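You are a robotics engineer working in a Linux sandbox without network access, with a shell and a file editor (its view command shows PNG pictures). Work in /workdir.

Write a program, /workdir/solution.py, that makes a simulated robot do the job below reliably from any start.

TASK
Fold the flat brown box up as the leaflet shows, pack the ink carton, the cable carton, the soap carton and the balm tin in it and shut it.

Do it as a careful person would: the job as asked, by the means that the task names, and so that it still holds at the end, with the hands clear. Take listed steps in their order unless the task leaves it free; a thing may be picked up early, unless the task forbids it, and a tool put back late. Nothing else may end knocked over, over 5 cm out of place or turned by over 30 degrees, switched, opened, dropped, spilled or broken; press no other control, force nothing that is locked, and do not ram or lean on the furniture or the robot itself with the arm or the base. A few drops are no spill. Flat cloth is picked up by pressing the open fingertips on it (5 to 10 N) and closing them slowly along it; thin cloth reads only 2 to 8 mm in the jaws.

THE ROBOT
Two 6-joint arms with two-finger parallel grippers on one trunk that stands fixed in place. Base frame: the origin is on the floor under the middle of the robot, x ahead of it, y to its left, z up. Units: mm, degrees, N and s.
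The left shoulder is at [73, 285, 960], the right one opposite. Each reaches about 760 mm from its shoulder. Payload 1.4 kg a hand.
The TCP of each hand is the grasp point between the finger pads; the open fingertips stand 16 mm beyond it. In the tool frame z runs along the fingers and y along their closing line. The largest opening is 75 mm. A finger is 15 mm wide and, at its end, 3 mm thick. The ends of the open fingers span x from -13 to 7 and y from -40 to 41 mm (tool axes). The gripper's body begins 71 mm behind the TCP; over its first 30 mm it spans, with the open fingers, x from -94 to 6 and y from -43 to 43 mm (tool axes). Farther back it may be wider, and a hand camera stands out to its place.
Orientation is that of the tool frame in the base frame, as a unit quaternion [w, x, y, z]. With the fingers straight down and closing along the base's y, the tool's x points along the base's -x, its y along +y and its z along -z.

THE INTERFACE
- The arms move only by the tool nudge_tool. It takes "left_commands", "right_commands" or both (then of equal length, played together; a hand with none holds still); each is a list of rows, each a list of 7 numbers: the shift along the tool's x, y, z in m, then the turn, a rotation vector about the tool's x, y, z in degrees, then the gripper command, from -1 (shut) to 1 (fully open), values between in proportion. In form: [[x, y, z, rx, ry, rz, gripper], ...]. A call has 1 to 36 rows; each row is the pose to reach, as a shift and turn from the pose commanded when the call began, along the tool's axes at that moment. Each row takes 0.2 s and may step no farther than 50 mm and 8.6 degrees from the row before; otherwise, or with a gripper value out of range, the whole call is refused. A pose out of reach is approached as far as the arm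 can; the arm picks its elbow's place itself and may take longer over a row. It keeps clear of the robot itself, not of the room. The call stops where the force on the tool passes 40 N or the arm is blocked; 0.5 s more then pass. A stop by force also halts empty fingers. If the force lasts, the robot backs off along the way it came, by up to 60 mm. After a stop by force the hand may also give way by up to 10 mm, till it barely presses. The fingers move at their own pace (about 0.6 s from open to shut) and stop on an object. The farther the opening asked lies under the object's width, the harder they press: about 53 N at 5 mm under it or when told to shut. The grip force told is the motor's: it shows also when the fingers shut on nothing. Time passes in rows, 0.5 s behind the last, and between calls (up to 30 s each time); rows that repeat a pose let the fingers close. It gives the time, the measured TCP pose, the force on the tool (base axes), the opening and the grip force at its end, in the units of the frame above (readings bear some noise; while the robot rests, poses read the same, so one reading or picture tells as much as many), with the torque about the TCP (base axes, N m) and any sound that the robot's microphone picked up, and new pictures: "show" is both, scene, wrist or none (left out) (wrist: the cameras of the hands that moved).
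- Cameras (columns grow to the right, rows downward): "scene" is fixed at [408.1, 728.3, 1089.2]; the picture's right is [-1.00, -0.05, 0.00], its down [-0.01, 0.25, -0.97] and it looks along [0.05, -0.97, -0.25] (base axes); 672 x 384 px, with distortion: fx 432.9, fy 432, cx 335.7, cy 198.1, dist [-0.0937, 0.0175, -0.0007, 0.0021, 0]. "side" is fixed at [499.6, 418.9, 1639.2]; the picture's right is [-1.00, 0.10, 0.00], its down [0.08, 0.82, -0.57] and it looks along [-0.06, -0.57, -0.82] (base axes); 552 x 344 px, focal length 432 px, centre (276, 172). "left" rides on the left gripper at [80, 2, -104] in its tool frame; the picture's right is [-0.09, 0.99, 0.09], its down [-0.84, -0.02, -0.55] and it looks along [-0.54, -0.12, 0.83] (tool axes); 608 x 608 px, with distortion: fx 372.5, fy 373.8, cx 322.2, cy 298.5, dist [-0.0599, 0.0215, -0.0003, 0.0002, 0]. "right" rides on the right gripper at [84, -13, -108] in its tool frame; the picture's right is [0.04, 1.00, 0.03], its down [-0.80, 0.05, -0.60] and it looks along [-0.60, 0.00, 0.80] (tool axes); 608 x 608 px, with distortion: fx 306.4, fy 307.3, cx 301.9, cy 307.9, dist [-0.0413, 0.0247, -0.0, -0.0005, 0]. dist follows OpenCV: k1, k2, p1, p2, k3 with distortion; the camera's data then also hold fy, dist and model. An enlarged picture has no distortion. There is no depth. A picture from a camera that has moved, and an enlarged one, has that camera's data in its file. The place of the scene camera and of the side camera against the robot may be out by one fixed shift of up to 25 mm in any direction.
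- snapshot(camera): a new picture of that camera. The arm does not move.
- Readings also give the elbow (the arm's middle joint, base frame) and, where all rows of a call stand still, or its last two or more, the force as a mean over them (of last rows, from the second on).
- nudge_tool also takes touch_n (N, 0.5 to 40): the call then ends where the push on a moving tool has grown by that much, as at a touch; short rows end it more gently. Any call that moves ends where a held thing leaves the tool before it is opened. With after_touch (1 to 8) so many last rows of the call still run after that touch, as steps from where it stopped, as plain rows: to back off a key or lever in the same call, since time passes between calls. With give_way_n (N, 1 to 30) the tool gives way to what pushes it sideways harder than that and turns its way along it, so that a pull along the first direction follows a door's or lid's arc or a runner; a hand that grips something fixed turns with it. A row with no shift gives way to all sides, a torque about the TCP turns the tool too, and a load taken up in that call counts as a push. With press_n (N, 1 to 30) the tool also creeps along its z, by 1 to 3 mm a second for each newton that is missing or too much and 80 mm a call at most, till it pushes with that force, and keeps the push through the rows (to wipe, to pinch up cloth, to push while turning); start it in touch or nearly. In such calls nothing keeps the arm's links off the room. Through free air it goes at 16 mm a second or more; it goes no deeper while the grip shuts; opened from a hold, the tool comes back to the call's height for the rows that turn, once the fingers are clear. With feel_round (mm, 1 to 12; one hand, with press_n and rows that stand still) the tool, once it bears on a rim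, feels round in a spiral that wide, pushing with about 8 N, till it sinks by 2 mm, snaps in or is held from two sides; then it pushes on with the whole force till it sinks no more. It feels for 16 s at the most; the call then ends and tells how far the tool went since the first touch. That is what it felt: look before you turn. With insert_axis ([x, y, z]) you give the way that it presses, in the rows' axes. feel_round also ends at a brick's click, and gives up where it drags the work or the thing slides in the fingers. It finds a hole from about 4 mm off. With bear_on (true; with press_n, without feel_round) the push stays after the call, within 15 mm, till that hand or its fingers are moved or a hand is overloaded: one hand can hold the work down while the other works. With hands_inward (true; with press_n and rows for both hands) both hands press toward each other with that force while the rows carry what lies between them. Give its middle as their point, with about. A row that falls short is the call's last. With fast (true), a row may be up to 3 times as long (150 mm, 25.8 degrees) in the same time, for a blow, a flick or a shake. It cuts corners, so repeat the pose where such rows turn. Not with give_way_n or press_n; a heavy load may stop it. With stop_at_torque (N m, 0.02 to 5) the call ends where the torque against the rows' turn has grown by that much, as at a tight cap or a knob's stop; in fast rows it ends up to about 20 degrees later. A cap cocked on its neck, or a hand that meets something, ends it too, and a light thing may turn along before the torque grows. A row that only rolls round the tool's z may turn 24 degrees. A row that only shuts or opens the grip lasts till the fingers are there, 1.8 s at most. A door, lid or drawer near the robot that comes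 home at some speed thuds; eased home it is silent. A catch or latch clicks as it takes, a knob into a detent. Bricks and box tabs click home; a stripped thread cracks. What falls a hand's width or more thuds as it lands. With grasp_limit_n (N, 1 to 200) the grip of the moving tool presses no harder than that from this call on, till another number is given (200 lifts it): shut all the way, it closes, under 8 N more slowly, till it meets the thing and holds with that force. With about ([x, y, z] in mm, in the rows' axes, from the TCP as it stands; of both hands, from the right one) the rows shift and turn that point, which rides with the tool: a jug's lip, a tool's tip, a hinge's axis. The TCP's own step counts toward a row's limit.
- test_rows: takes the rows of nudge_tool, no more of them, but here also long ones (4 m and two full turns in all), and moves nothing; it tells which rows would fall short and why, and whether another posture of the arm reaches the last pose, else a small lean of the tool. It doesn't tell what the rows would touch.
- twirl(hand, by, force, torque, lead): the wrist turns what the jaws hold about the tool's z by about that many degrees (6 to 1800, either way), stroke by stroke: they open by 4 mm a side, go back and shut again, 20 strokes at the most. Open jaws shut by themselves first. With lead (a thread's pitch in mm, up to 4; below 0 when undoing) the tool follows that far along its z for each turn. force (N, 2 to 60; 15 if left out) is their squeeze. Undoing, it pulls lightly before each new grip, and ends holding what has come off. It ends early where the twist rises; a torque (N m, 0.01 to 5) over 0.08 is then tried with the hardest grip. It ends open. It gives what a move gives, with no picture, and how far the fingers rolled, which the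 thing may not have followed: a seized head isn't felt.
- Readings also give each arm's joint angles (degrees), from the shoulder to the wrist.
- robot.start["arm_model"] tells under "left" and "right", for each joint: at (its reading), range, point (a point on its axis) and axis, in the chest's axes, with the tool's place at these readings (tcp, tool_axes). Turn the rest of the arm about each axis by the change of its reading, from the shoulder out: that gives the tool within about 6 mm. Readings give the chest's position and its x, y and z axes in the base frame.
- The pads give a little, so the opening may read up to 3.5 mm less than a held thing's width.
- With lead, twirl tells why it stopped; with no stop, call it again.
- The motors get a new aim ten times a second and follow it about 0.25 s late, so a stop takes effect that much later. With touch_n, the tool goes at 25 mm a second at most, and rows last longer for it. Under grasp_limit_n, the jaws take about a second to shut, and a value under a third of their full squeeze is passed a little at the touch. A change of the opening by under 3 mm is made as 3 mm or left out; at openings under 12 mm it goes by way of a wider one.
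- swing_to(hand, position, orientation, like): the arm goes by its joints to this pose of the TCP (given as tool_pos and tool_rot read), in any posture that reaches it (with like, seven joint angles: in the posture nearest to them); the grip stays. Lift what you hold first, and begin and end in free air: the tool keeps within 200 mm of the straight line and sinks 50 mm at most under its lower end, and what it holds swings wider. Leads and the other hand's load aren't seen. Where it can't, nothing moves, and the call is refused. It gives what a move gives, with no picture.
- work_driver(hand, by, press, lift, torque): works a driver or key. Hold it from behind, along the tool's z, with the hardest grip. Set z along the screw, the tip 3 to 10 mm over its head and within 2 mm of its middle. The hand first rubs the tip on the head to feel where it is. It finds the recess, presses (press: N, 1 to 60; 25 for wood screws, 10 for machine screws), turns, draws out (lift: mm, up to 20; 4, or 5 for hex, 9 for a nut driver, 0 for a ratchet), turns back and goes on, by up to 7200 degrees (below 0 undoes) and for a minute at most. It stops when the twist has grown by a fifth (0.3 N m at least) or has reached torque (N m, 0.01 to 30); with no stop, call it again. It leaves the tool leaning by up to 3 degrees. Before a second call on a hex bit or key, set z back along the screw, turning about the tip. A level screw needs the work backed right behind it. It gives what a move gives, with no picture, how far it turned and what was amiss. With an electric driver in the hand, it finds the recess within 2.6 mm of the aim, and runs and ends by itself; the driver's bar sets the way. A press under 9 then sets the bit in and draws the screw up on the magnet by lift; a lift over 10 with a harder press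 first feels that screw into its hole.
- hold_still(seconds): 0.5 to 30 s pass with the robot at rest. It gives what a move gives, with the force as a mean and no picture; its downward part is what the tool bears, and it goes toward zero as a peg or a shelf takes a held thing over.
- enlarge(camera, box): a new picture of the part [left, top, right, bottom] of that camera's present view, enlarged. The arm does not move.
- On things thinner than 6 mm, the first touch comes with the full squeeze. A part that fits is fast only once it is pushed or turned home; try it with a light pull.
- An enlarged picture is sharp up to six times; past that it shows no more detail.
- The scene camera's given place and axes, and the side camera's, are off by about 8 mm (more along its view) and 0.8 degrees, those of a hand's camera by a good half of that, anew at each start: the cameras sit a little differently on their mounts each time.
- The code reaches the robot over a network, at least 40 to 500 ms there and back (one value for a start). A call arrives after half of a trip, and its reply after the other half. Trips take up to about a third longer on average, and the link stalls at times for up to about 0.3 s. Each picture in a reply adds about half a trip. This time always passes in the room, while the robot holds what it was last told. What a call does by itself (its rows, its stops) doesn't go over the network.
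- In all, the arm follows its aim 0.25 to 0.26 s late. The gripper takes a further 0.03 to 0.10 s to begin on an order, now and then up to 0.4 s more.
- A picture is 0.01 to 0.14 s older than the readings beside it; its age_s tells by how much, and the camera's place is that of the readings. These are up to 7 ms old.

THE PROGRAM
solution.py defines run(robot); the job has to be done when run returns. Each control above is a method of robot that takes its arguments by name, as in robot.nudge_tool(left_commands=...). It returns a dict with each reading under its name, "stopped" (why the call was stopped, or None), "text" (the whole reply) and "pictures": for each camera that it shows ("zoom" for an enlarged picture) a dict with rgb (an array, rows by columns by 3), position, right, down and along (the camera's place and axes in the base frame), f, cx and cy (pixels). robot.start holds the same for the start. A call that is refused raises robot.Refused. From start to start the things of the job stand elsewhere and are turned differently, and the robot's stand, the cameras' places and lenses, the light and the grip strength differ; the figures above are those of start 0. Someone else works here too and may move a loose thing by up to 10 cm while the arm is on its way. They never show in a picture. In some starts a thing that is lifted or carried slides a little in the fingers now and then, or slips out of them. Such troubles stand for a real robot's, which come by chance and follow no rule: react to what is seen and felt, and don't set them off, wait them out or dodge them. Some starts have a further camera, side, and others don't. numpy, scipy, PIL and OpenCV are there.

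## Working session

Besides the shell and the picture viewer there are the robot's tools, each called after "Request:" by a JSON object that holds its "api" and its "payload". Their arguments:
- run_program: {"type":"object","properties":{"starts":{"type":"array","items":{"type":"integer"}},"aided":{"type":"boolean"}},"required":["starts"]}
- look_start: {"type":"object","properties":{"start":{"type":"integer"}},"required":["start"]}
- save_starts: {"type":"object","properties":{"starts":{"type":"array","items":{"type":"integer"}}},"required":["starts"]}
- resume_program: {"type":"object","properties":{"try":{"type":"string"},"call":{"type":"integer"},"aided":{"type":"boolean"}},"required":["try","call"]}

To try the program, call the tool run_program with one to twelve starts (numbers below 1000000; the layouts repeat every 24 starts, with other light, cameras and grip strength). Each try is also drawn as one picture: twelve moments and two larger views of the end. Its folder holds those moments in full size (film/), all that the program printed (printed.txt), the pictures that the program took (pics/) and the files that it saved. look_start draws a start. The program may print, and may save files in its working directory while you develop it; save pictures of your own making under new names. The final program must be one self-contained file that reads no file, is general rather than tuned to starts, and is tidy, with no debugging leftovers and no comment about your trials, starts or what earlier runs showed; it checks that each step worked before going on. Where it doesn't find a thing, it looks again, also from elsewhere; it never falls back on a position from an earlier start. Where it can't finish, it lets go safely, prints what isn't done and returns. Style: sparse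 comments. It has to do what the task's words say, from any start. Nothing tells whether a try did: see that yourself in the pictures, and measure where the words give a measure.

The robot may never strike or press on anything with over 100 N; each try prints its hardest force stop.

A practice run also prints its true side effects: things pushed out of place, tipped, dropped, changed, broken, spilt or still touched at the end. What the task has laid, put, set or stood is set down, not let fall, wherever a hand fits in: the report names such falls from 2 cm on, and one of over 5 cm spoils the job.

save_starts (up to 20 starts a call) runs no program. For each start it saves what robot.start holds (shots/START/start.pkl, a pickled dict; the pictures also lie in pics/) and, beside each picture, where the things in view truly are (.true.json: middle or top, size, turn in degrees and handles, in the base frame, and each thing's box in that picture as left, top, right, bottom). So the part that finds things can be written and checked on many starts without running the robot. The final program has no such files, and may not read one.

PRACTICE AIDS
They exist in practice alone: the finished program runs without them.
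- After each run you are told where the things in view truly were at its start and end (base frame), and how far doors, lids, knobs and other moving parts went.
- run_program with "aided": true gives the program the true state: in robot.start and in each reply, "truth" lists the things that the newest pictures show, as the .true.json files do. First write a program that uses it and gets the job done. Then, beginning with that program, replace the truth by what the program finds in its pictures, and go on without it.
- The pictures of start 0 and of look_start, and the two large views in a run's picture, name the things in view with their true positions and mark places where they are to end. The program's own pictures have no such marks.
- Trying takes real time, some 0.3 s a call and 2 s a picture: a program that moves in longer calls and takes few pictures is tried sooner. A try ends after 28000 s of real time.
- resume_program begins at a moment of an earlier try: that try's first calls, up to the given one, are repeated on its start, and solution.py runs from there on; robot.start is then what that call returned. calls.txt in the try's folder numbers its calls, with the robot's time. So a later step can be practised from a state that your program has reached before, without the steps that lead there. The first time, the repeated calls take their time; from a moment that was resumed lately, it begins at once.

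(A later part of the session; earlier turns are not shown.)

```bash
cd /workdir && cat src/d_fold.py
```

```text
# ---------------------------------------------------------------- folding

ACROSS = aim(-Z, -X)
TABLE_GUESS = 740
FLEX = 6.0
REST = 0.57
HEM = 12
# Fingertip x, distance from the middle, z, then heading, pitch and lean of the hand.
LOOKOUTS = [(300, 300, 950, 0, -10, 0), (410, 280, 930, 0, 0, 0), (430, 110, 870, -30, 0, 15),
            (330, 190, 870, -40, -30, 40), (280, 170, 950, 35, 0, 0), (290, 160, 910, 130, -35, -40),
            (420, 160, 860, 120, 20, 10), (340, 150, 880, 30, -10, 10)]
OVERVIEW = (330, 190, 900, -40, -30, 40)


def hand(side, heading=0, lean=0, pitch=0):
    """Fingers down and closing across the box; then the camera turned, and the top tipped, to the arm's side and the front."""
    return turn((pitch, lean * side, 0)) @ turn(Z * heading * side) @ ACROSS


class Flap:
    """Poses for working a panel with the outer finger of an open hand."""

    def __init__(self, box, arm, crease, out, width, R, lift):
        self.box, self.arm, self.crease, self.out, self.width, self.R = box, arm, vec(*crease, 0), out, width, R
        self.lift, self.level = lift, 0

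    def finger(self, x, z, inward=0, up=0, lean=8, gap=50):
        return self.box.at(self.crease + x * self.out + (z + self.level) * Z, turn(np.cross(Z, self.out) * lean) @ self.R,
                           gap, up * Z - inward * self.out, self.R.T @ self.out * gap / 2 - X * np.clip(40 * self.R[2, 0], -5, 5))

    def at_edge(self, a, along, lower=0, lean=8):
        return self.finger(self.width * cos(a), self.width * sin(a) - lower,
                           self.lift * (along * cos(a) + sin(a)), self.lift * (cos(a) - along * sin(a)), lean)

    def on_face(self, a, effort=1.2, inset=12):
        r, force = self.width - inset, effort * self.lift
        return self.finger(r * cos(a) + 1.5 * sin(a), r * sin(a) + 1.5 * (1 - cos(a)), force * sin(a), force * cos(a), 25)


class Folder:
    def __init__(self, body):
        self.body, self.move, self.other = body, body.move, body.other
        self.box, self.table, self.rounds = None, None, []

    def above(self, arm, pose):
        """A pose over `pose` from which the arm can travel."""
        rise, home = max(0, 900 - pose.p[2]), unit((60, -300 * arm.side, pose.p[2]) - pose.p)
        return max((pose.but(rise * Z + back * home, push=(0, 0, 0)) for back in (0, 30, 60, 90, -40)),
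                   key=lambda over: min(arm.margin(over), 5))

    def rise(self, *arms):
        low = {arm: self.above(arm, arm.goal) for arm in arms if arm.goal.p[2] < 855}
        if low:
            self.move(low)

    def look_from(self, lookouts, shift=0):
        views = []
        self.rise(*self.body.arms)
        for x, y, z, heading, pitch, lean in lookouts:
            self.body.travel({arm: Pose(vec(x, -y * arm.side, z) + shift, turn(Z * heading * arm.side) @ turn(-Y * pitch) @
                                        turn(X * lean * arm.side) @ aim(-Z, Y)) for arm in self.body.arms}, rest=1)
            views += self.body.look(*self.body.arms)
        return views

    def survey(self):
        """Finds the blank and calibrates both arms on it."""
        views, earlier = self.look_from(LOOKOUTS), self.rounds
        if self.box:
            guesses = [self.box]
        else:
            for arm in self.body.arms:
                balance(arm, [view for view in views if view.arm is arm], TABLE_GUESS)
            best, *others = guess_box(views, Box((0, 0, TABLE_GUESS)), range(-180, 180, 3))
            guesses = best, next(box for box in others if box.R[:, 0] @ best.R[:, 0] < 0)
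        fits = max((sight_blank(views, guess, (45, 28, 14, 7, 3)) for guess in guesses),
                   key=lambda fits: sum(fit.found.sum() for _, fit in fits))
        for radii in ((25, 12, 6, 3), (8, 4, 3), None):
            if len(fits) < 3:
                raise Failed("the flat box was not found")
            self.rounds = earlier + [[Sighting(*fit) for fit in fits]]
            self.box = calibrate(self.body.arms, self.rounds)
            for view in views:
                view.locate()
            fits = radii and sight_blank(views, self.box, radii)
        return views

    def locate(self, *creases):
        """Looks where the box lies now and how its panels stand; those of `creases` may be far from what is expected."""
        def fit(box):
            spread = Box((25, 25, 0, 0, 0, 10, *np.where(box.state[6:] == 0, 1, 8)))
            box = fit_box(views, box, spread, (30, 14, 7, 3))
            for name in creases * 2:
                box, spread[name] = scan_crease(views, box, name), 8
            return fit_box(views, box, spread, (10, 5, 3))

        views = self.look_from([OVERVIEW], np.clip(self.box.p - (400, 0, 0), (-30, -60, 0), (40, 60, 0)))
        box = fit(self.box)
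        for more in ([], LOOKOUTS[:2]):
            if box.support < 0.65:
                views += self.look_from(more)
                guess = guess_box(views, self.box, self.box.state[5] + np.arange(-48, 49, 4))[0]
                box = max(box, fit(guess), key=lambda box: box.support)
        if box.support < 0.45:
            raise Failed("the box was not found again")
        box.state[6:] *= abs(box.state[6:]) > 5
        self.box = box
        return views

    def retreat(self):
        """Stops pushing, lets go and lifts both hands."""
        self.move({arm: arm.now for arm in self.body.arms}, 80)
        self.move({arm: arm.goal.but(gap=min(OPEN, arm.gap + 20 * (arm.gap > 1))) for arm in self.body.arms}, rest=1)
        self.move({arm: arm.goal for arm in self.body.arms}, grasp_limit_n=200)
        self.rise(*self.body.arms)

    def attempt(self, step, *details, tries=4):
        for left in reversed(range(tries)):
            try:
                return step(*details)
            except Missed:
                if not left:
                    raise
                self.retreat()
                self.locate(("side", -1), ("side", 1), "front", "top", "back", "lid")

    def hop(self, goals, height=75, **options):
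        """Up, over and down to each goal."""
        paths = {}
        for arm, goal in goals.items():
            a, b = (pose.but(Z * max(0, self.box.p[2] + height - pose.p[2]), push=(0, 0, 0)) for pose in (arm.goal, goal))
            paths[arm] = [a, a.towards(b, 0.5).but(R=arm.between(a, b, 0.5).R), b, goal]
        self.move(paths, **options)

    def touch(self, arm, pose):
        """Sets the hand down on what lies at about `pose`; gives how much higher it was met."""
        for depth in (6, 10, 14):
            self.move({arm: pose.but(-depth * Z)}, 30)
            if arm.load[2] < -5:
                break
        return arm.now.p[2] - arm.load[2] / FLEX - pose.p[2]

    def pin(self, arm, x, y, R, force=22):
        pose = self.box.at((x * arm.side, y, CARD), R)
        self.hop({arm: pose.but(9 * Z)})
        self.move({arm: [pose, pose.but(push=-force * Z)]}, 40)

    def aside(self, arm):
        return self.box.at((190 * arm.side, 0, 90), turn(Y * 15 * arm.side) @ ACROSS)

    def drag(self, target):
        """Slides the blank towards `target` under the fingertips of both hands, set wide apart so that it turns with them."""
        box, table, swing = self.box, self.table, wrap(target.state[5] - self.box.state[5])
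        part = 1 / np.ceil(abs(swing) / 45 + 1e-6)
        steps = [box.towards(target, t) for t in np.linspace(0, part, 5)]
        card = cv2.erode(closed(table.fill(*box.outlines()), 8), disc(26))
        paths = {}
        for arm in self.body.arms:
            R, options = turn(X * 20 * arm.side) @ aim(-Z, Y), []
            wish = box.towards(target, part / 2)
            wish = wish.R.T @ (vec(420, wish.p[1] - 135 * arm.side, wish.p[2]) - wish.p)
            for spot in grid((-130, 131), (-160, 271), CARD, 10).reshape(-1, 3):
                points = np.array([step.p + step.R @ spot for step in steps])
                if card[table.index(points[0])] and table.inset(points).min() > 10:
                    options.append((norm(spot - wish), points))
            if not options:
                raise Failed("the flat box cannot be slid")
            points = min(options, key=lambda option: option[0])[1]
            R = max((arm.stretch(Pose(p, R), 80).R for p in points), key=lambda R: R[2, 2])
            pulls = [np.zeros(3)] + [3 * (b - a) / (norm(b - a) + 0.5) for a, b in zip(points, points[1:])]
            paths[arm] = [Pose(p - Z, R, 0, pull - 5 * Z) for p, pull in zip(points, pulls)]
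        self.rise(*paths)
        self.body.travel({arm: path[0].but(50 * Z, push=(0, 0, 0)) for arm, path in paths.items()})
        self.move({arm: path[0].but(8 * Z, push=(0, 0, 0)) for arm, path in paths.items()})
        self.move(paths, 60)
        self.move({arm: [arm.now, arm.now.but(50 * Z)] for arm in paths})
        self.box = steps[-1]
        self.locate()

    def prise(self, flap):
        """Lifts a flat panel by friction on its edge, till it stays off the table; the other hand is holding the card."""
        arm, holder, width = flap.arm, self.other(flap.arm), flap.width
        flap.level = max(-4, self.touch(arm, flap.finger(width + 8, 0)))
        self.move({arm: [flap.finger(width + 7, 0, 0, -4), flap.finger(width, 0, 3, -5), flap.finger(width, 0, 3.6 * flap.lift, -5)],
                   holder: holder.goal.but(push=holder.goal.push + 1.8 * flap.lift * self.box.R @ flap.out)}, 40)
        self.move({arm: [flap.at_edge(a, 3.6) for a in (10, 20, 35)]}, 60, rest=5)
        if norm(arm.now.p - arm.goal.p) > 25:
            raise Missed("the finger slipped off the card's edge")
        self.move({arm: [flap.at_edge(28, 0).but(push=(0, 0, 0)), flap.finger(width + 10, 0.3 * width)]}, 80)

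    def raise_up(self, flap):
        """Pushes a prised panel up till the finger lies against its face."""
        arm, width = flap.arm, flap.width
        low = max(2, 0.22 * width - 10)
        self.move({arm: flap.finger(width + 10, low, lean=10)}, 80)
        self.move({arm: [flap.finger(0.97 * width, low, 2.7 * flap.lift, lean=12), flap.at_edge(30, 2.1, 8, 16),
                         flap.at_edge(45, 1.2, 8, 22), flap.on_face(65)]}, 60, ease=False)

    def fold_side(self, arm):
        s = arm.side
        flap = Flap(self.box, arm, (96.5 * s, 0), X * s, 50, ACROSS, 3.3)
        self.hop({arm: flap.finger(flap.width + 9, 10)})
        self.pin(self.other(arm), 25, 0, hand(-s, lean=22))
        if self.box["side", s] < 10:
            self.prise(flap)
        self.raise_up(flap)
        self.move({arm: [flap.on_face(a) for a in np.linspace(85, 165, 4)]}, 60, rest=15)
        self.move({arm: [flap.on_face(110, 0), flap.on_face(80, 0), flap.on_face(60, 0, 0)]}, 80)
        self.box["side", s], self.box["ear", s, -1], self.box["ear", s, 1] = 88, -33, -33
        self.locate(("side", s))
        if self.box["side", s] < 80:
            raise Missed("a side does not stay up")

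    def on_ear(self, arm, end, angle, gap=0.0, z=30, box=None, spin=0):
        s = arm.side
        out = vec(-s * sin(angle), end * cos(angle), 0)
        R = np.c_[-out, np.cross(Z, out), -Z] @ turn(-Y * 8) @ turn(Z * spin)
        return (box or self.box).at(vec(96.5 * s, 63.3 * end, z) + (44 if spin else 26) * out, R, gap)

    def pinch(self, arm, force, least=1, most=5):
        """Shuts the jaws on card of about the expected thickness."""
        if not least < self.body.grip(arm, force) < most:
            raise Missed("the jaws did not get the card")

    def twist_ear(self, arm, end, start, **how):
        pose = functools.partial(self.on_ear, arm, end, **how)
        top = max(a for a in range(120, 159, 2) if a == 120 or arm.margin(pose(a)) > 1)
        self.pinch(arm, 25)
        self.move({arm: [pose(a) for a in np.linspace(start, top, 9)]}, rest=15)
        self.move({arm: [pose(a) for a in np.linspace(top, 90, 5)]})
        self.move({arm: [pose(90, 25), pose(90, 25, 70)]}, 80, grasp_limit_n=200)
        self.box["ear", arm.side, end] = REST * top

    def fold_ear(self, arm, end):
        """One finger sweeps the ear in from where it is splayed; then the jaws turn it well past square, in two grips if need be."""
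        s, pose = arm.side, functools.partial(self.on_ear, arm, end)
        self.pin(self.other(arm), *((42, -28, hand(-s, 0, 27, 12)) if end > 0 else (25, 0, hand(-s, 10, 20, -12))), 15)
        if self.box["ear", s, end] < 60:
            outside = pose(35).p + self.box.R @ (31 * s, -15 * end, 6)
            start = next((a for a in range(35, 55, 2) if arm.margin(pose(a).but(p=outside)) > 1.5), 55)
            self.hop({arm: pose(start, OPEN).but(p=outside)})
            if arm.now.p[2] > arm.goal.p[2] + 6:
                raise Missed("a finger came down on the card's edge")
            self.move({arm: [pose(start, 32).but(self.box.R @ (11 * s, -4 * end, 6)), pose(start, 8)]}, 60)
            self.twist_ear(arm, end, start)
        if self.box["ear", s, end] < 88:
            self.hop({arm: pose(96, 45, spin=180)})
            self.twist_ear(arm, end, 96, spin=180)
        self.hop({arm: self.aside(arm)})
        self.locate()

    def tip_forward(self, arm):
        """Tips the tray forward by a back ear, so that the table folds the front wall up."""
        def pose(tip, down=0):
            return self.on_ear(arm, 1, 88, 0, 25, self.box.tipped(tip)).but(push=-down * Z)

        self.hop({arm: pose(0).but(gap=40), self.other(arm): self.aside(self.other(arm))})
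        self.pinch(arm, 50)
        most = max(tip for tip in range(50, 69, 3) if tip == 50 or arm.margin(pose(tip)) > 4)
        self.move({arm: [pose(tip, 4) for tip in np.linspace(0, most, 5)]}, 60, rest=10)
        self.move({arm: [pose(tip) for tip in np.linspace(most, 0, 5)]}, 60)
        self.move({arm: [pose(0).but(gap=25), pose(0).but(50 * Z, gap=25)]}, 80, grasp_limit_n=200)
        self.box["front"] = 28
        self.locate("front")
        if self.box["front"] < 17:
            raise Missed("the front wall does not stay off the table")

    def raise_front(self, arm):
        s = arm.side
        flap = Flap(self.box, arm, (54 * s, -66.5), -Y, 104.4, hand(s, 90, 20), 2.4)
        _, y, z = self.box.spot("inner", 0, -174)
        entries = [flap.finger(-y - 58, z - 18, lean=lean) for lean in (20, 15, 10, 5)]
        self.hop({arm: max(entries, key=lambda pose: min(arm.margin(pose), 5))}, 130)
        self.pin(self.other(arm), 45, 33, hand(-s, 70, 22), 26)
        self.move({arm: [flap.finger(-y - 73, z - 18, 3.5, lean=22), flap.at_edge(50, 1.2, 14, 25), flap.on_face(65)]}, 60, ease=False)
        over = [flap.finger(2 - 38 * sin(a), 52 + 38 * cos(a), max(1, 4.5 * cos(a)), -6 * sin(a), 25) for a in (25, 50, 80, 110)]
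        self.move({arm: [flap.on_face(90), *over]}, 60, rest=10)
        self.move({arm: [flap.finger(-25, 70, lean=20), flap.finger(15, 85), flap.finger(50, 112)]}, 80)
        self.box = self.box.folded(front=48, top=54, inner=13)
        self.locate("front", "top")
        if self.box["front"] < 35 or self.box["top"] + self.box["inner"] < 45:
            raise Missed("the front wall did not bend over")

    def roll_front(self, arm):
        s = arm.side

        def pose(y, z, pitch, gap, forward, down):
            return self.box.at((54 * s, y, z), turn(X * pitch) @ hand(s, 90, 20), gap, (0, forward, -down), (4, s * gap / 2, 0))

        presser, wide = self.other(arm), 14 * (self.box["top"] + self.box["inner"] > 90)
        self.hop({arm: pose(-163, 55, 22, 50 + wide, 0, 0)}, 115)
        self.pin(presser, 45, 33, hand(-s, 70, 22), 26)
        self.move({arm: [pose(-109, 48, 38, 50 + wide, 2.5, 1), pose(-78, 40, 42, 50 + wide, 3.5, 3),
                         pose(-69, 40, 35, 46 + wide, 3.5, 5), pose(-68, 40, 15, 43, 3, 6), pose(-68, 40, 0, 41, 3, 6),
                         pose(-70, 34, -7, 39, 2, 5), pose(-75, 27, -15, 35, 0, 2)]}, 60)
        self.move({arm: pose(-75, 27, -15, 16, 0, 0)}, 10, rest=3, grasp_limit_n=45)
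        self.move({arm: pose(-68, 22, 0, 14, 0, 0)}, 40)
        self.move({arm: pose(-68, 20, 0, 9.5, 0, 0)}, ease=False, rest=3)
        top = self.box.at((-50 * s, -61, 53), hand(-s, 0, 22))
        self.hop({presser: top.but(12 * Z)})
        for force in (20, 32):
            self.move({presser: [top, top.but(push=-force * Z)], arm: [arm.goal, pose(-68, 18, 0, 9.5, 0, 0)]}, 40)
            if "click" in self.body.reply["text"]:
                break
        self.move({arm: [pose(-85, 22, 0, 50, 0, 0), pose(-85, 75, 0, 50, 0, 0)]}, grasp_limit_n=200)
        self.move({presser: [top, top.but(25 * Z)]}, 60)
        self.box = self.box.folded(front=90, top=90, inner=90)
        self.locate("front", "top", "inner")
        if self.box["front"] < 80:
            raise Missed("the front wall's tabs did not click home")

    @staticmethod
    def handle(box, arm, gap=0.0, z=30):
        return box.at((55 * arm.side, -63.1, z), hand(arm.side, 90, 40), gap)

    def hold(self, arm):
        """Takes the box by its front wall."""
        self.hop({arm: self.handle(self.box, arm, 45)})
        return self.body.grip(arm, 40)

    def let_go(self, arm):
        self.move({arm: arm.goal.but(gap=40, push=(0, 0, 0))}, grasp_limit_n=200)
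        self.hop({arm: self.handle(self.box, arm, 40, 75).but(150 * arm.side * self.box.R[:, 0])})

    def raise_lid(self, arm):
        s, holder = arm.side, self.other(arm)

        def under(box, force=2.2, out=0, depth=None):
            R, p = box.frames()["lid"]
            depth = 8 + 30 * max(R[2, 2], 0) if depth is None else depth
            return arm.stretch(Pose(p + R @ ((100 + out) * s, 185, -depth), self.box.R @ hand(s, 0, 52), 0, force * R[:, 2]))

        tipped = self.box.tipped(13)
        self.hop({arm: under(tipped, 0, 70, 0)})
        self.move({holder: self.handle(tipped, holder)}, 60)
        self.move({arm: [under(tipped, 0, 40, 25), under(tipped, 0)]}, 80)
        self.move({arm: under(self.box.folded(back=25)), holder: self.handle(self.box, holder).but(push=-8 * Z)}, 60)
        self.move({arm: [under(self.box.folded(back=a, lid=b)) for a, b in ((45, 10), (60, 15))]}, 80)
        self.move({arm: [under(self.box.folded(back=a, lid=b), 2.2, -15) for a, b in ((75, 22), (90, 30))]}, 80, rest=15)
        self.move({arm: [under(self.box.folded(back=60, lid=15), 0), under(self.box.folded(back=50, lid=10), 0, 70)]}, 80)
        self.box = self.box.folded(back=44, lid=10)

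    @staticmethod
    def on_wing(box, arm, angle, gap=0.0, back=0):
        s = arm.side
        return box.on_lid((s * (92 + 27 * cos(angle)), -27 * sin(angle), 72), turn(-Z * s * angle) @ hand(s, 90, 45),
                          gap, point=back * Z)

    def stand_lid(self, arm):
        """Pulls the lid upright by a wing, and keeps hold of it."""
        _, y, z = self.box.spot("lid", 0, 224)
        self.box = self.box.folded(back=68, lid=22)
        self.box["wing", arm.side] = 4
        last = self.on_wing(self.box, arm, 4, 8)
        first = last.but(self.box.R @ (0, y - 96, z - 154), gap=OPEN)
        self.hop({arm: first.but(-60 * first.R[:, 2])}, 130)
        self.move({arm: [first, first.towards(last, 0.6).but(gap=60), last]}, 80)
        self.pinch(arm, 50)

    def take_wing(self, arm):
        angle = self.box["wing", arm.side]
        self.hop({arm: self.on_wing(self.box, arm, angle, 50, 60)}, 200)
        self.move({arm: [self.on_wing(self.box, arm, angle, gap) for gap in (50, 8)]}, 80)
        self.pinch(arm, 50)

    def leave_wing(self, arm):
        self.move({arm: [self.on_wing(self.box, arm, self.box["wing", arm.side], 24, back) for back in (0, 55)]}, 80)

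    @staticmethod
    def astride(box, arm, x, y, gap, force=0):
        """Jaws round the lid, from its side."""
        return box.on_lid((x * arm.side, y, 67), hand(arm.side, 90, 68), gap, -X * force * arm.side)

    def fold_wing(self, arm, gap):
        """Turns the gripped wing in, then slides the jaws over wing and lid and closes them to `gap`."""
        box, holder = self.box, self.other(arm)
        self.move({arm: [self.on_wing(box, arm, a) for a in np.linspace(box["wing", arm.side], 112, 12)]}, rest=12)
        self.move({arm: [self.on_wing(box, arm, a) for a in np.linspace(112, 62, 5)]})
        box["wing", arm.side] = 62
        self.leave_wing(arm)
        self.move({arm: [self.on_wing(box, arm, 25, 40, 75), self.astride(box, arm, 135, -5, 44)]})
        path = [self.astride(box, arm, *step) for step in ((108, -5, 44), (85, -5, 44, 4.5), (64, -5, 36, 3), (64, -4, 15))]
        self.move({arm: path, holder: [holder.goal.but(push=-pose.push) for pose in path]}, 50)
        self.move({arm: self.astride(box, arm, 64, -3, gap)}, ease=False, rest=15)
        box["wing", arm.side] = 93

    def fold_flap(self, arm):
        """Turns the flap over, while the other hand leans the lid back to make room."""
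        holder, box = self.other(arm), self.box

        def pose(angle, gap=0.0, back=14, lean=0):
            return box.folded(back=box["back"] - lean).on_lid((40 * arm.side, 0, 122), turn(X * angle) @ hand(arm.side, 90, 20),
                                                              gap, point=back * Z)

        def twist(*steps, **options):
            self.move({arm: [pose(angle, lean=lean) for angle, lean in steps],
                       holder: [self.astride(box.folded(back=box["back"] - lean), holder, 64, -3, HEM) for _, lean in steps]},
                      **options)

        self.hop({arm: pose(8, 60, 60)}, 230)
        self.move({arm: [pose(5, 60), pose(10, 8)]}, 80)
        self.pinch(arm, 50)
        twist((35, 5), (60, 12), (80, 18), (102, 23), rest=12)
        twist((78, 11), (56, 0))
        self.move({arm: [pose(56, 30), pose(56, 30, 60)]}, 80)
        self.box["flap"] = 56

    def on_ridge(self, arm, lid, flap, inward=0, down=2.5, back=89):
        """Open jaws astride the lid's front edge: one fingertip on the lid, the other on the flap."""
        box = self.box.folded(back=back, lid=lid, flap=flap)
        rear, front = box.spot("lid", 0, 205, 0), box.spot("flap", 0, 265, 0)
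        _, y, z = rear - front
        return box.at((rear + front) / 2, turn(X * atan(z, y)) @ hand(arm.side, 90, 30), np.hypot(y, z), (0, inward, -down), 5 * X)

    def on_lid(self, arm, lid, down):
        spot = self.box.folded(back=90, lid=lid).spot("lid", 0, 205, 0)
        return self.box.at(spot, turn(-X * 6) @ hand(arm.side, 90, 30), 50, -down * Z, (5, -25 * arm.side, 0))

    def lower_lid(self, arm):
        """Leads the lid down by its clinched wing, till the other hand can keep it there."""
        presser = self.other(arm)
        ridge = self.on_ridge(presser, 52, 58)
        over = ridge.but(50 * Z, push=(0, 0, 0))
        self.move({presser: over.but(self.box.R @ (120 * presser.side, 30, 40))})
        for back, lid in ((78, 28), (85, 38), (87, 53)):
            self.box = self.box.folded(back=back, lid=lid)
            self.move({arm: self.astride(self.box, arm, 64, -3, HEM)}, 60, ease=lid > 50)
        self.move({presser: over})
        self.move({presser: ridge}, 60)
        self.move({arm: [self.astride(self.box, arm, *step) for step in
                         ((64, -8, 26), (76, -14, 46), (92, -16, 58), (140, -16, 58))]}, 60, grasp_limit_n=200)

    def shut(self, arm):
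        stop = self.other(arm)
        behind = self.box.at((0, 74, 36), hand(stop.side, 90, 45, -10), point=5 * X)
        inward = self.box.R[:, 1]
        self.move({arm: self.on_ridge(arm, 62, 66, 1), stop: behind.but(self.box.R @ (140 * stop.side, 25, 50))}, 80)
        self.move({stop: [behind.but(25 * inward), behind]}, 80)
        self.move({arm: self.on_ridge(arm, 63, 106, 3.5), stop: behind.but(push=-3 * inward)}, 40)
        self.body.insist(inward, arm, stop)
        force = arm.goal.push @ inward
        self.move({arm: self.on_ridge(arm, 71, 106, force)}, 40)
        self.move({arm: self.on_ridge(arm, 77, 106, force)}, 40)
        self.move({arm: [self.on_ridge(arm, 77, 102, 1), self.on_lid(arm, 78, 3)], stop: behind}, 40)
        self.move({arm: self.on_lid(arm, 90, 3)}, 40)
        self.body.insist(Z, arm)
        self.move({arm: arm.goal, stop: behind.but(20 * inward)}, rest=20)
        self.move({arm: self.on_lid(arm, 90, 0).but(20 * Z)}, 40)
        self.box = self.box.folded(back=88, lid=92, flap=88)
```

```bash
cd /workdir && cat src/a_math.py src/b_arm.py
```

```text
"""Folds a flat mailer box, packs four small goods into it and shuts it."""
import contextlib
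import functools
import itertools
import re

import cv2
import numpy as np
from scipy.ndimage import gaussian_filter1d, map_coordinates
from scipy.optimize import least_squares
from scipy.spatial.transform import Rotation


class Failed(Exception):
    """A step did not work and cannot be put right."""


class Missed(Failed):
    """A step did not work, and can be tried again."""


# ---------------------------------------------------------------- geometry

X, Y, Z = np.eye(3)
norm = np.linalg.norm


def vec(*values):
    return np.array(values, float)


def unit(v):
    return np.asarray(v, float) / norm(v)


def sin(degrees):
    return np.sin(np.radians(degrees))


def cos(degrees):
    return np.cos(np.radians(degrees))


def atan(y, x):
    return np.degrees(np.arctan2(y, x))


def wrap(degrees, period=360):
    return (degrees + period / 2) % period - period / 2


def turn(rotation_vector):
    return cv2.Rodrigues(np.radians(np.asarray(rotation_vector, float)))[0]


def turn_vector(R):
    return np.degrees(Rotation.from_matrix(R).as_rotvec())


def aim(fingers, closing):
    """Tool axes with z along `fingers` and y as near to `closing` as can be."""
    z = unit(fingers)
    y = unit(closing - z * (z @ closing))
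    return np.c_[np.cross(y, z), y, z]


def block(xs, ys, zs):
    return np.array(list(itertools.product(xs, ys, zs)), float)


# ---------------------------------------------------------------- arms

LOW = vec(-148, -88, 2, -88, 2, -118)
HIGH = vec(173, 118, 175, 88, 178, 118)
STIFFNESS = vec(320, 340, 340, 10, 10, 10)
STICTION = vec(0.08, 0.33, 0.2, 0.7, 0.45, 0.6)
PLAY = vec(0.14, 0.06, 0, 0, 0.04, 0.07)
TCP = vec(44, 0, 166.3)
TIP = vec(0, 0, 16)
OPEN = 75.0
PLATFORM_X, PLATFORM_Z = 160, 845


def links(side, q):
    """Origin and axes of each link; the last is the TCP's."""
    p, R = vec(60, -300 * side, 960), turn(Z * side * q[0])
    out = [(p, R)]
    for shift, angle in (((20, 0, 0), q[1]), ((0, 0, 264), q[2]), ((-60, 0, 245), q[3])):
        p, R = p + R @ shift, R @ turn(Y * angle)
        out.append((p, R))
    p, R = p + R[:, 2] * 74, R @ turn(X * side * (q[4] - 90))
    out.append((p, R))
    R = R @ turn(Z * side * q[5])
    return out + [(p + R @ TCP, R)]


def solve(side, p, R):
    """Joint angles for a TCP pose, or None where it is too far."""
    wrist = p - R @ TCP - (60, -300 * side, 960)
    heading = atan(wrist[1], wrist[0])
    M = turn(-Z * heading) @ R
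    lean = np.degrees(np.arcsin(np.clip(-M[1, 2], -1, 1)))
    pitch = atan(M[0, 2], M[2, 2]) % 360
    r, z = norm(wrist[:2]) - 20 - 74 * sin(pitch), wrist[2] - 74 * cos(pitch)
    fore = np.hypot(245, 60)
    c = (r * r + z * z - 264 ** 2 - fore ** 2) / (2 * 264 * fore)
    if abs(c) > 1:
        return None
    bend = np.degrees(np.arccos(c))
    shoulder = atan(r, z) - atan(fore * sin(bend), 264 + fore * cos(bend))
    elbow = bend + atan(60, 245)
    return vec(side * heading, shoulder, elbow, pitch - shoulder - elbow, 90 + side * lean,
               side * atan(M[1, 0], M[1, 1]))


def tip_jacobian(side, q):
    frames = links(side, q)
    tip = frames[5][0] + frames[5][1] @ TIP
    axes = [R[:, k] * s for (_, R), k, s in zip(frames, (2, 1, 1, 1, 0, 2), (side, 1, 1, 1, side, side))]
    points = [p for p, _ in frames[:5]] + [frames[4][0]]
    return np.cross(axes, tip - np.array(points)).T / 1000


class Pose:
    """Where the fingertips are to be, how wide open, and the force they are to push with."""

    def __init__(self, p, R, gap=0.0, push=(0, 0, 0)):
        self.p, self.R, self.gap, self.push = vec(*p), R, gap, vec(*push)

    def but(self, shift=0, **changes):
        return Pose(**{**vars(self), "p": self.p + shift, **changes})

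    def towards(self, other, t):
        return Pose(self.p + (other.p - self.p) * t, self.R @ turn(turn_vector(self.R.T @ other.R) * t),
                    self.gap + (other.gap - self.gap) * t, self.push + (other.push - self.push) * t)


def hand_parts(pose):
    """Fingers, body, motor and camera as convex sets of points."""
    g = pose.gap / 2
    finger = np.vstack([block((-6, 6), (g, g + 2.5), [0]), block((-50, 6), (g, g + 16), [-47]),
                        block((-95, 6), (g, g + 24), (-68, -78))])
    wide = max(42, g + 24)
    parts = [finger, finger * (1, -1, 1), block((-95, 6), (-wide, wide), (-78, -102)),
             block((-76, -12), (-32, 32), (-102, -215)), block((-12, 102), (-22, 22), (-115, -150))]
    return [pose.p + part @ pose.R.T for part in parts]


HAND = np.vstack(hand_parts(Pose(TIP, np.eye(3), 50)) + [block((-76, -12), (-32, 32), (-130, -160, -190))])


class Arm:
    def __init__(self, name, side):
        self.name, self.side = name, side
        self.offsets, self.base, self.mount = np.zeros(6), np.zeros(3), np.zeros(6)
        self.lead, self.slack = np.zeros(6), np.zeros(6)
        self.gains = np.ones(3)
        self.q = self.goal = self.commanded = None
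        self.adrift = False

    def read(self, reply):
        w, x, y, z = reply[self.name + "_tool_rot"]
        self.reading = vec(*reply[self.name + "_tool_pos"]), Rotation.from_quat([x, y, z, w]).as_matrix()
        q = np.delete(reply[self.name + "_joint angles"], 2)
        finer = solve(self.side, *self.reading)
        if finer is not None and abs(finer - q).max() < 1:
            q = finer
        if self.q is not None:
            self.slack = np.clip(self.slack + self.q - q, -PLAY, PLAY)
        self.q = q
        self.gap = reply[self.name + "_finger_gap"]
        self.force = vec(*reply[self.name + "_wrist_force"])

    def pose_at(self, q, gap=0.0):
        p, R = links(self.side, q + self.offsets)[5]
        return Pose(p + R @ TIP + self.base, R, gap)

    @property
    def now(self):
        return self.pose_at(self.q + self.slack, self.gap)

    @property
    def load(self):
        """The force that the fingertips exert, from how far the joints trail their command."""
        lag = solve(self.side, *self.commanded) - self.q - self.lead
        give = np.degrees(tip_jacobian(self.side, self.q) / STIFFNESS)
        return np.linalg.lstsq((give / (STICTION + 0.1)).T, lag / (STICTION + 0.1), rcond=None)[0]

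    def joints(self, pose):
        q = solve(self.side, pose.p - pose.R @ TIP - self.base, pose.R)
        return None if q is None else q - self.offsets

    def margin(self, pose):
        """Room left to the nearest joint limit, to a stretched elbow and to the robot's platform."""
        q = self.joints(pose)
        if q is None:
            return -99
        p, R = links(self.side, q)[5]
        x, _, z = (p + HAND @ R.T).T
        return min((q - LOW).min(), (HIGH - q).min(), (q[2] - 22) / 2, np.maximum(x - PLATFORM_X, z - PLATFORM_Z).min())

    def between(self, a, b, t):
        """The pose at which each joint has turned that part of its way from a to b."""
        first, last = self.joints(a), self.joints(b)
        if first is None or last is None:
            raise Missed(f"the {self.name} hand cannot reach {np.round(b.p)}")
        return self.pose_at(first + t * (last - first), a.towards(b, t).gap)

    def stretch(self, pose, rise=0):
        """`pose`, with the fingers pointed away from the shoulder as far as it takes to get there."""
        across = unit(np.cross(pose.p - (60, -300 * self.side, 0), Z))
        tilted = [pose.but(R=turn(across * pitch) @ pose.R) for pitch in range(0, 56, 5)]
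        return max(tilted, key=lambda p: min(6, self.margin(p), self.margin(p.but(rise * Z))))

    def command_for(self, pose, before):
        """The TCP pose to ask for, so that the soft joints end at `pose` with its push."""
        q = self.joints(pose)
        self.lead = np.clip(self.lead + 1.5 * (q - self.joints(before)), -STICTION, STICTION)
        load = np.degrees(tip_jacobian(self.side, q).T @ pose.push / STIFFNESS)
        return links(self.side, np.clip(q + self.lead + load, LOW + 0.7, HIGH - 0.7))[5]

    def rows(self, poses):
        p0, R0 = self.commanded
        out = []
        for pose in poses:
            last, step = Pose(*self.commanded), Pose(*self.command_for(pose, self.goal))
            step = last.towards(step, 1 / max(1, norm(step.p - last.p) / 48, norm(turn_vector(last.R.T @ step.R)) / 8))
            self.commanded = p, R = step.p, step.R
            self.goal = pose
            grip = np.clip(pose.gap / OPEN * 2 - 1, -1, 1)
            out.append([float(v) for v in (*R0.T @ (p - p0) / 1000, *turn_vector(R0.T @ R), grip)])
        return out

    def resync(self, reading):
        self.commanded = reading
        self.goal = self.pose_at(self.q, self.goal.gap if self.goal else self.gap)
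        self.lead = np.zeros(6)


class Body:
    """Both arms, moved through fingertip poses."""

    def __init__(self, robot):
        self.robot = robot
        self.arms = self.left, self.right = Arm("left", -1), Arm("right", 1)
        self.take(robot.start)
        for arm in self.arms:
            arm.resync(arm.reading)

    def take(self, reply):
        self.reply = reply
        for arm in self.arms:
            arm.read(reply)

    def move(self, paths, speed=150, ease=True, rest=0, carrying=False, **options):
        """Takes each arm through its poses in step."""
        paths = {arm: [path] if isinstance(path, Pose) else list(path) for arm, path in paths.items()}
        legs = max(map(len, paths.values()))
        paths = {arm: [arm.goal] + path + path[-1:] * (legs - len(path)) for arm, path in paths.items()}
        lengths = [max(self.row_count(path[i], path[i + 1], speed) for path in paths.values()) for i in range(legs)]
        marks = np.r_[0, np.cumsum(lengths)]
        tail = [t for t in (0.9, 0.35, 0.08) if ease and t < marks[-1] - 0.2] + [0]
        ticks = np.linspace(0, marks[-1] - tail[0], int(np.ceil(marks[-1] - tail[0])) + 1)[1:]
        ticks = np.interp(np.r_[ticks, marks[-1] - vec(*tail[1:], *[0] * rest)], marks, range(legs + 1))
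        rows = {}
        for arm, path in paths.items():
            rows[arm] = [path[i].towards(path[i + 1], t - i) for t in ticks for i in [min(int(t), legs - 1)]]
            if min(map(arm.margin, rows[arm])) < min(0.5, arm.margin(arm.goal) - 1):
                raise Missed(f"the {arm.name} hand cannot reach {np.round(min(rows[arm], key=arm.margin).p)}")
        self.play(rows, carrying, options)

    def play(self, rows, carrying, options):
        """Sends the rows. Card that gives way in the jaws stops a call, which slackens both arms; then both go on."""
        stops = 0
        while any(rows.values()):
            still = {arm: arm.reading for arm in self.arms if all(norm(pose.p - arm.goal.p) < 1 for pose in rows.get(arm, []))}
            self.take(self.robot.nudge_tool(**{arm.name + "_commands": arm.rows(rows[arm][:36]) for arm in rows}, **options))
            stop = self.reply["stopped"] or "".join(re.findall(r"\w+ hand out of reach", self.reply["text"]))
            if not stop:
                rows = {arm: poses[36:] for arm, poses in rows.items()}
                continue
            done, count, stops = int(re.search(r"\d+|$", stop)[0] or 1) - 1, max(map(len, rows.values())), stops + 1
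            rows = {arm: rows.get(arm, [arm.goal] * count)[done:] for arm in self.arms}
            for arm in self.arms:
                if self.reply["stopped"] or arm.name in stop:
                    arm.resync(still.get(arm, arm.reading))
                    arm.adrift = True
            if carrying or stops > 4 or "left the tool" not in stop:
                raise Missed(stop)

    def anchor(self, arm):
        """After a stop the commanded pose is only roughly known; a swing in free air makes it exact again."""
        if arm.adrift:
            p, R = arm.commanded
            x, y, z, w = Rotation.from_matrix(R).as_quat().tolist()
            with contextlib.suppress(self.robot.Refused):
                self.take(self.robot.swing_to(hand=arm.name, position=p.tolist(), orientation=[w, x, y, z],
                                              like=np.insert(arm.q, 2, 0).tolist()))
                arm.adrift = False

    @staticmethod
    def row_count(a, b, speed):
        swing = norm(turn_vector(a.R.T @ b.R)) / min(6.5, 2 + speed / 20) + norm(b.push - a.push) / 3
        return max(norm(b.p - a.p) / (0.2 * speed), swing, abs(b.gap - a.gap) / min(25, 0.4 * speed), 1e-3)

    def insist(self, way, *arms, limit=12):
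        """Pushes harder or less hard along `way` till the fingertips are at their goals."""
        for _ in range(5):
            short = {arm: (arm.goal.p - arm.now.p) @ way for arm in arms}
            if max(map(abs, short.values())) < 1.5:
                return True
            more = {arm: (0.17 + 0.4 * abs(way[2])) * short[arm] + 0.1 * (short[arm] - np.mean([*short.values()])) for arm in arms}
            if max(norm(arm.goal.push + more[arm] * way) for arm in arms) > limit:
                break
            self.move({arm: arm.goal.but(push=arm.goal.push + more[arm] * way) for arm in arms}, 40)
        return False

    def travel(self, goals, **options):
        """Goes to each goal by turning the joints evenly."""
        for arm in goals:
            self.anchor(arm)
        self.move({arm: [arm.between(arm.goal, goal, t / 8) for t in range(1, 9)] for arm, goal in goals.items()}, 200, **options)

    def other(self, arm):
        return self.arms[arm.side < 0]

    def look(self, *arms):
        return [View(self.robot.snapshot(camera=arm.name)["pictures"][arm.name], arm, self.other(arm)) for arm in arms]

    def grip(self, arm, force):
        arm.goal = arm.goal.but(gap=0.0)
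        self.move({arm: arm.goal}, grasp_limit_n=force)
        return arm.gap
```

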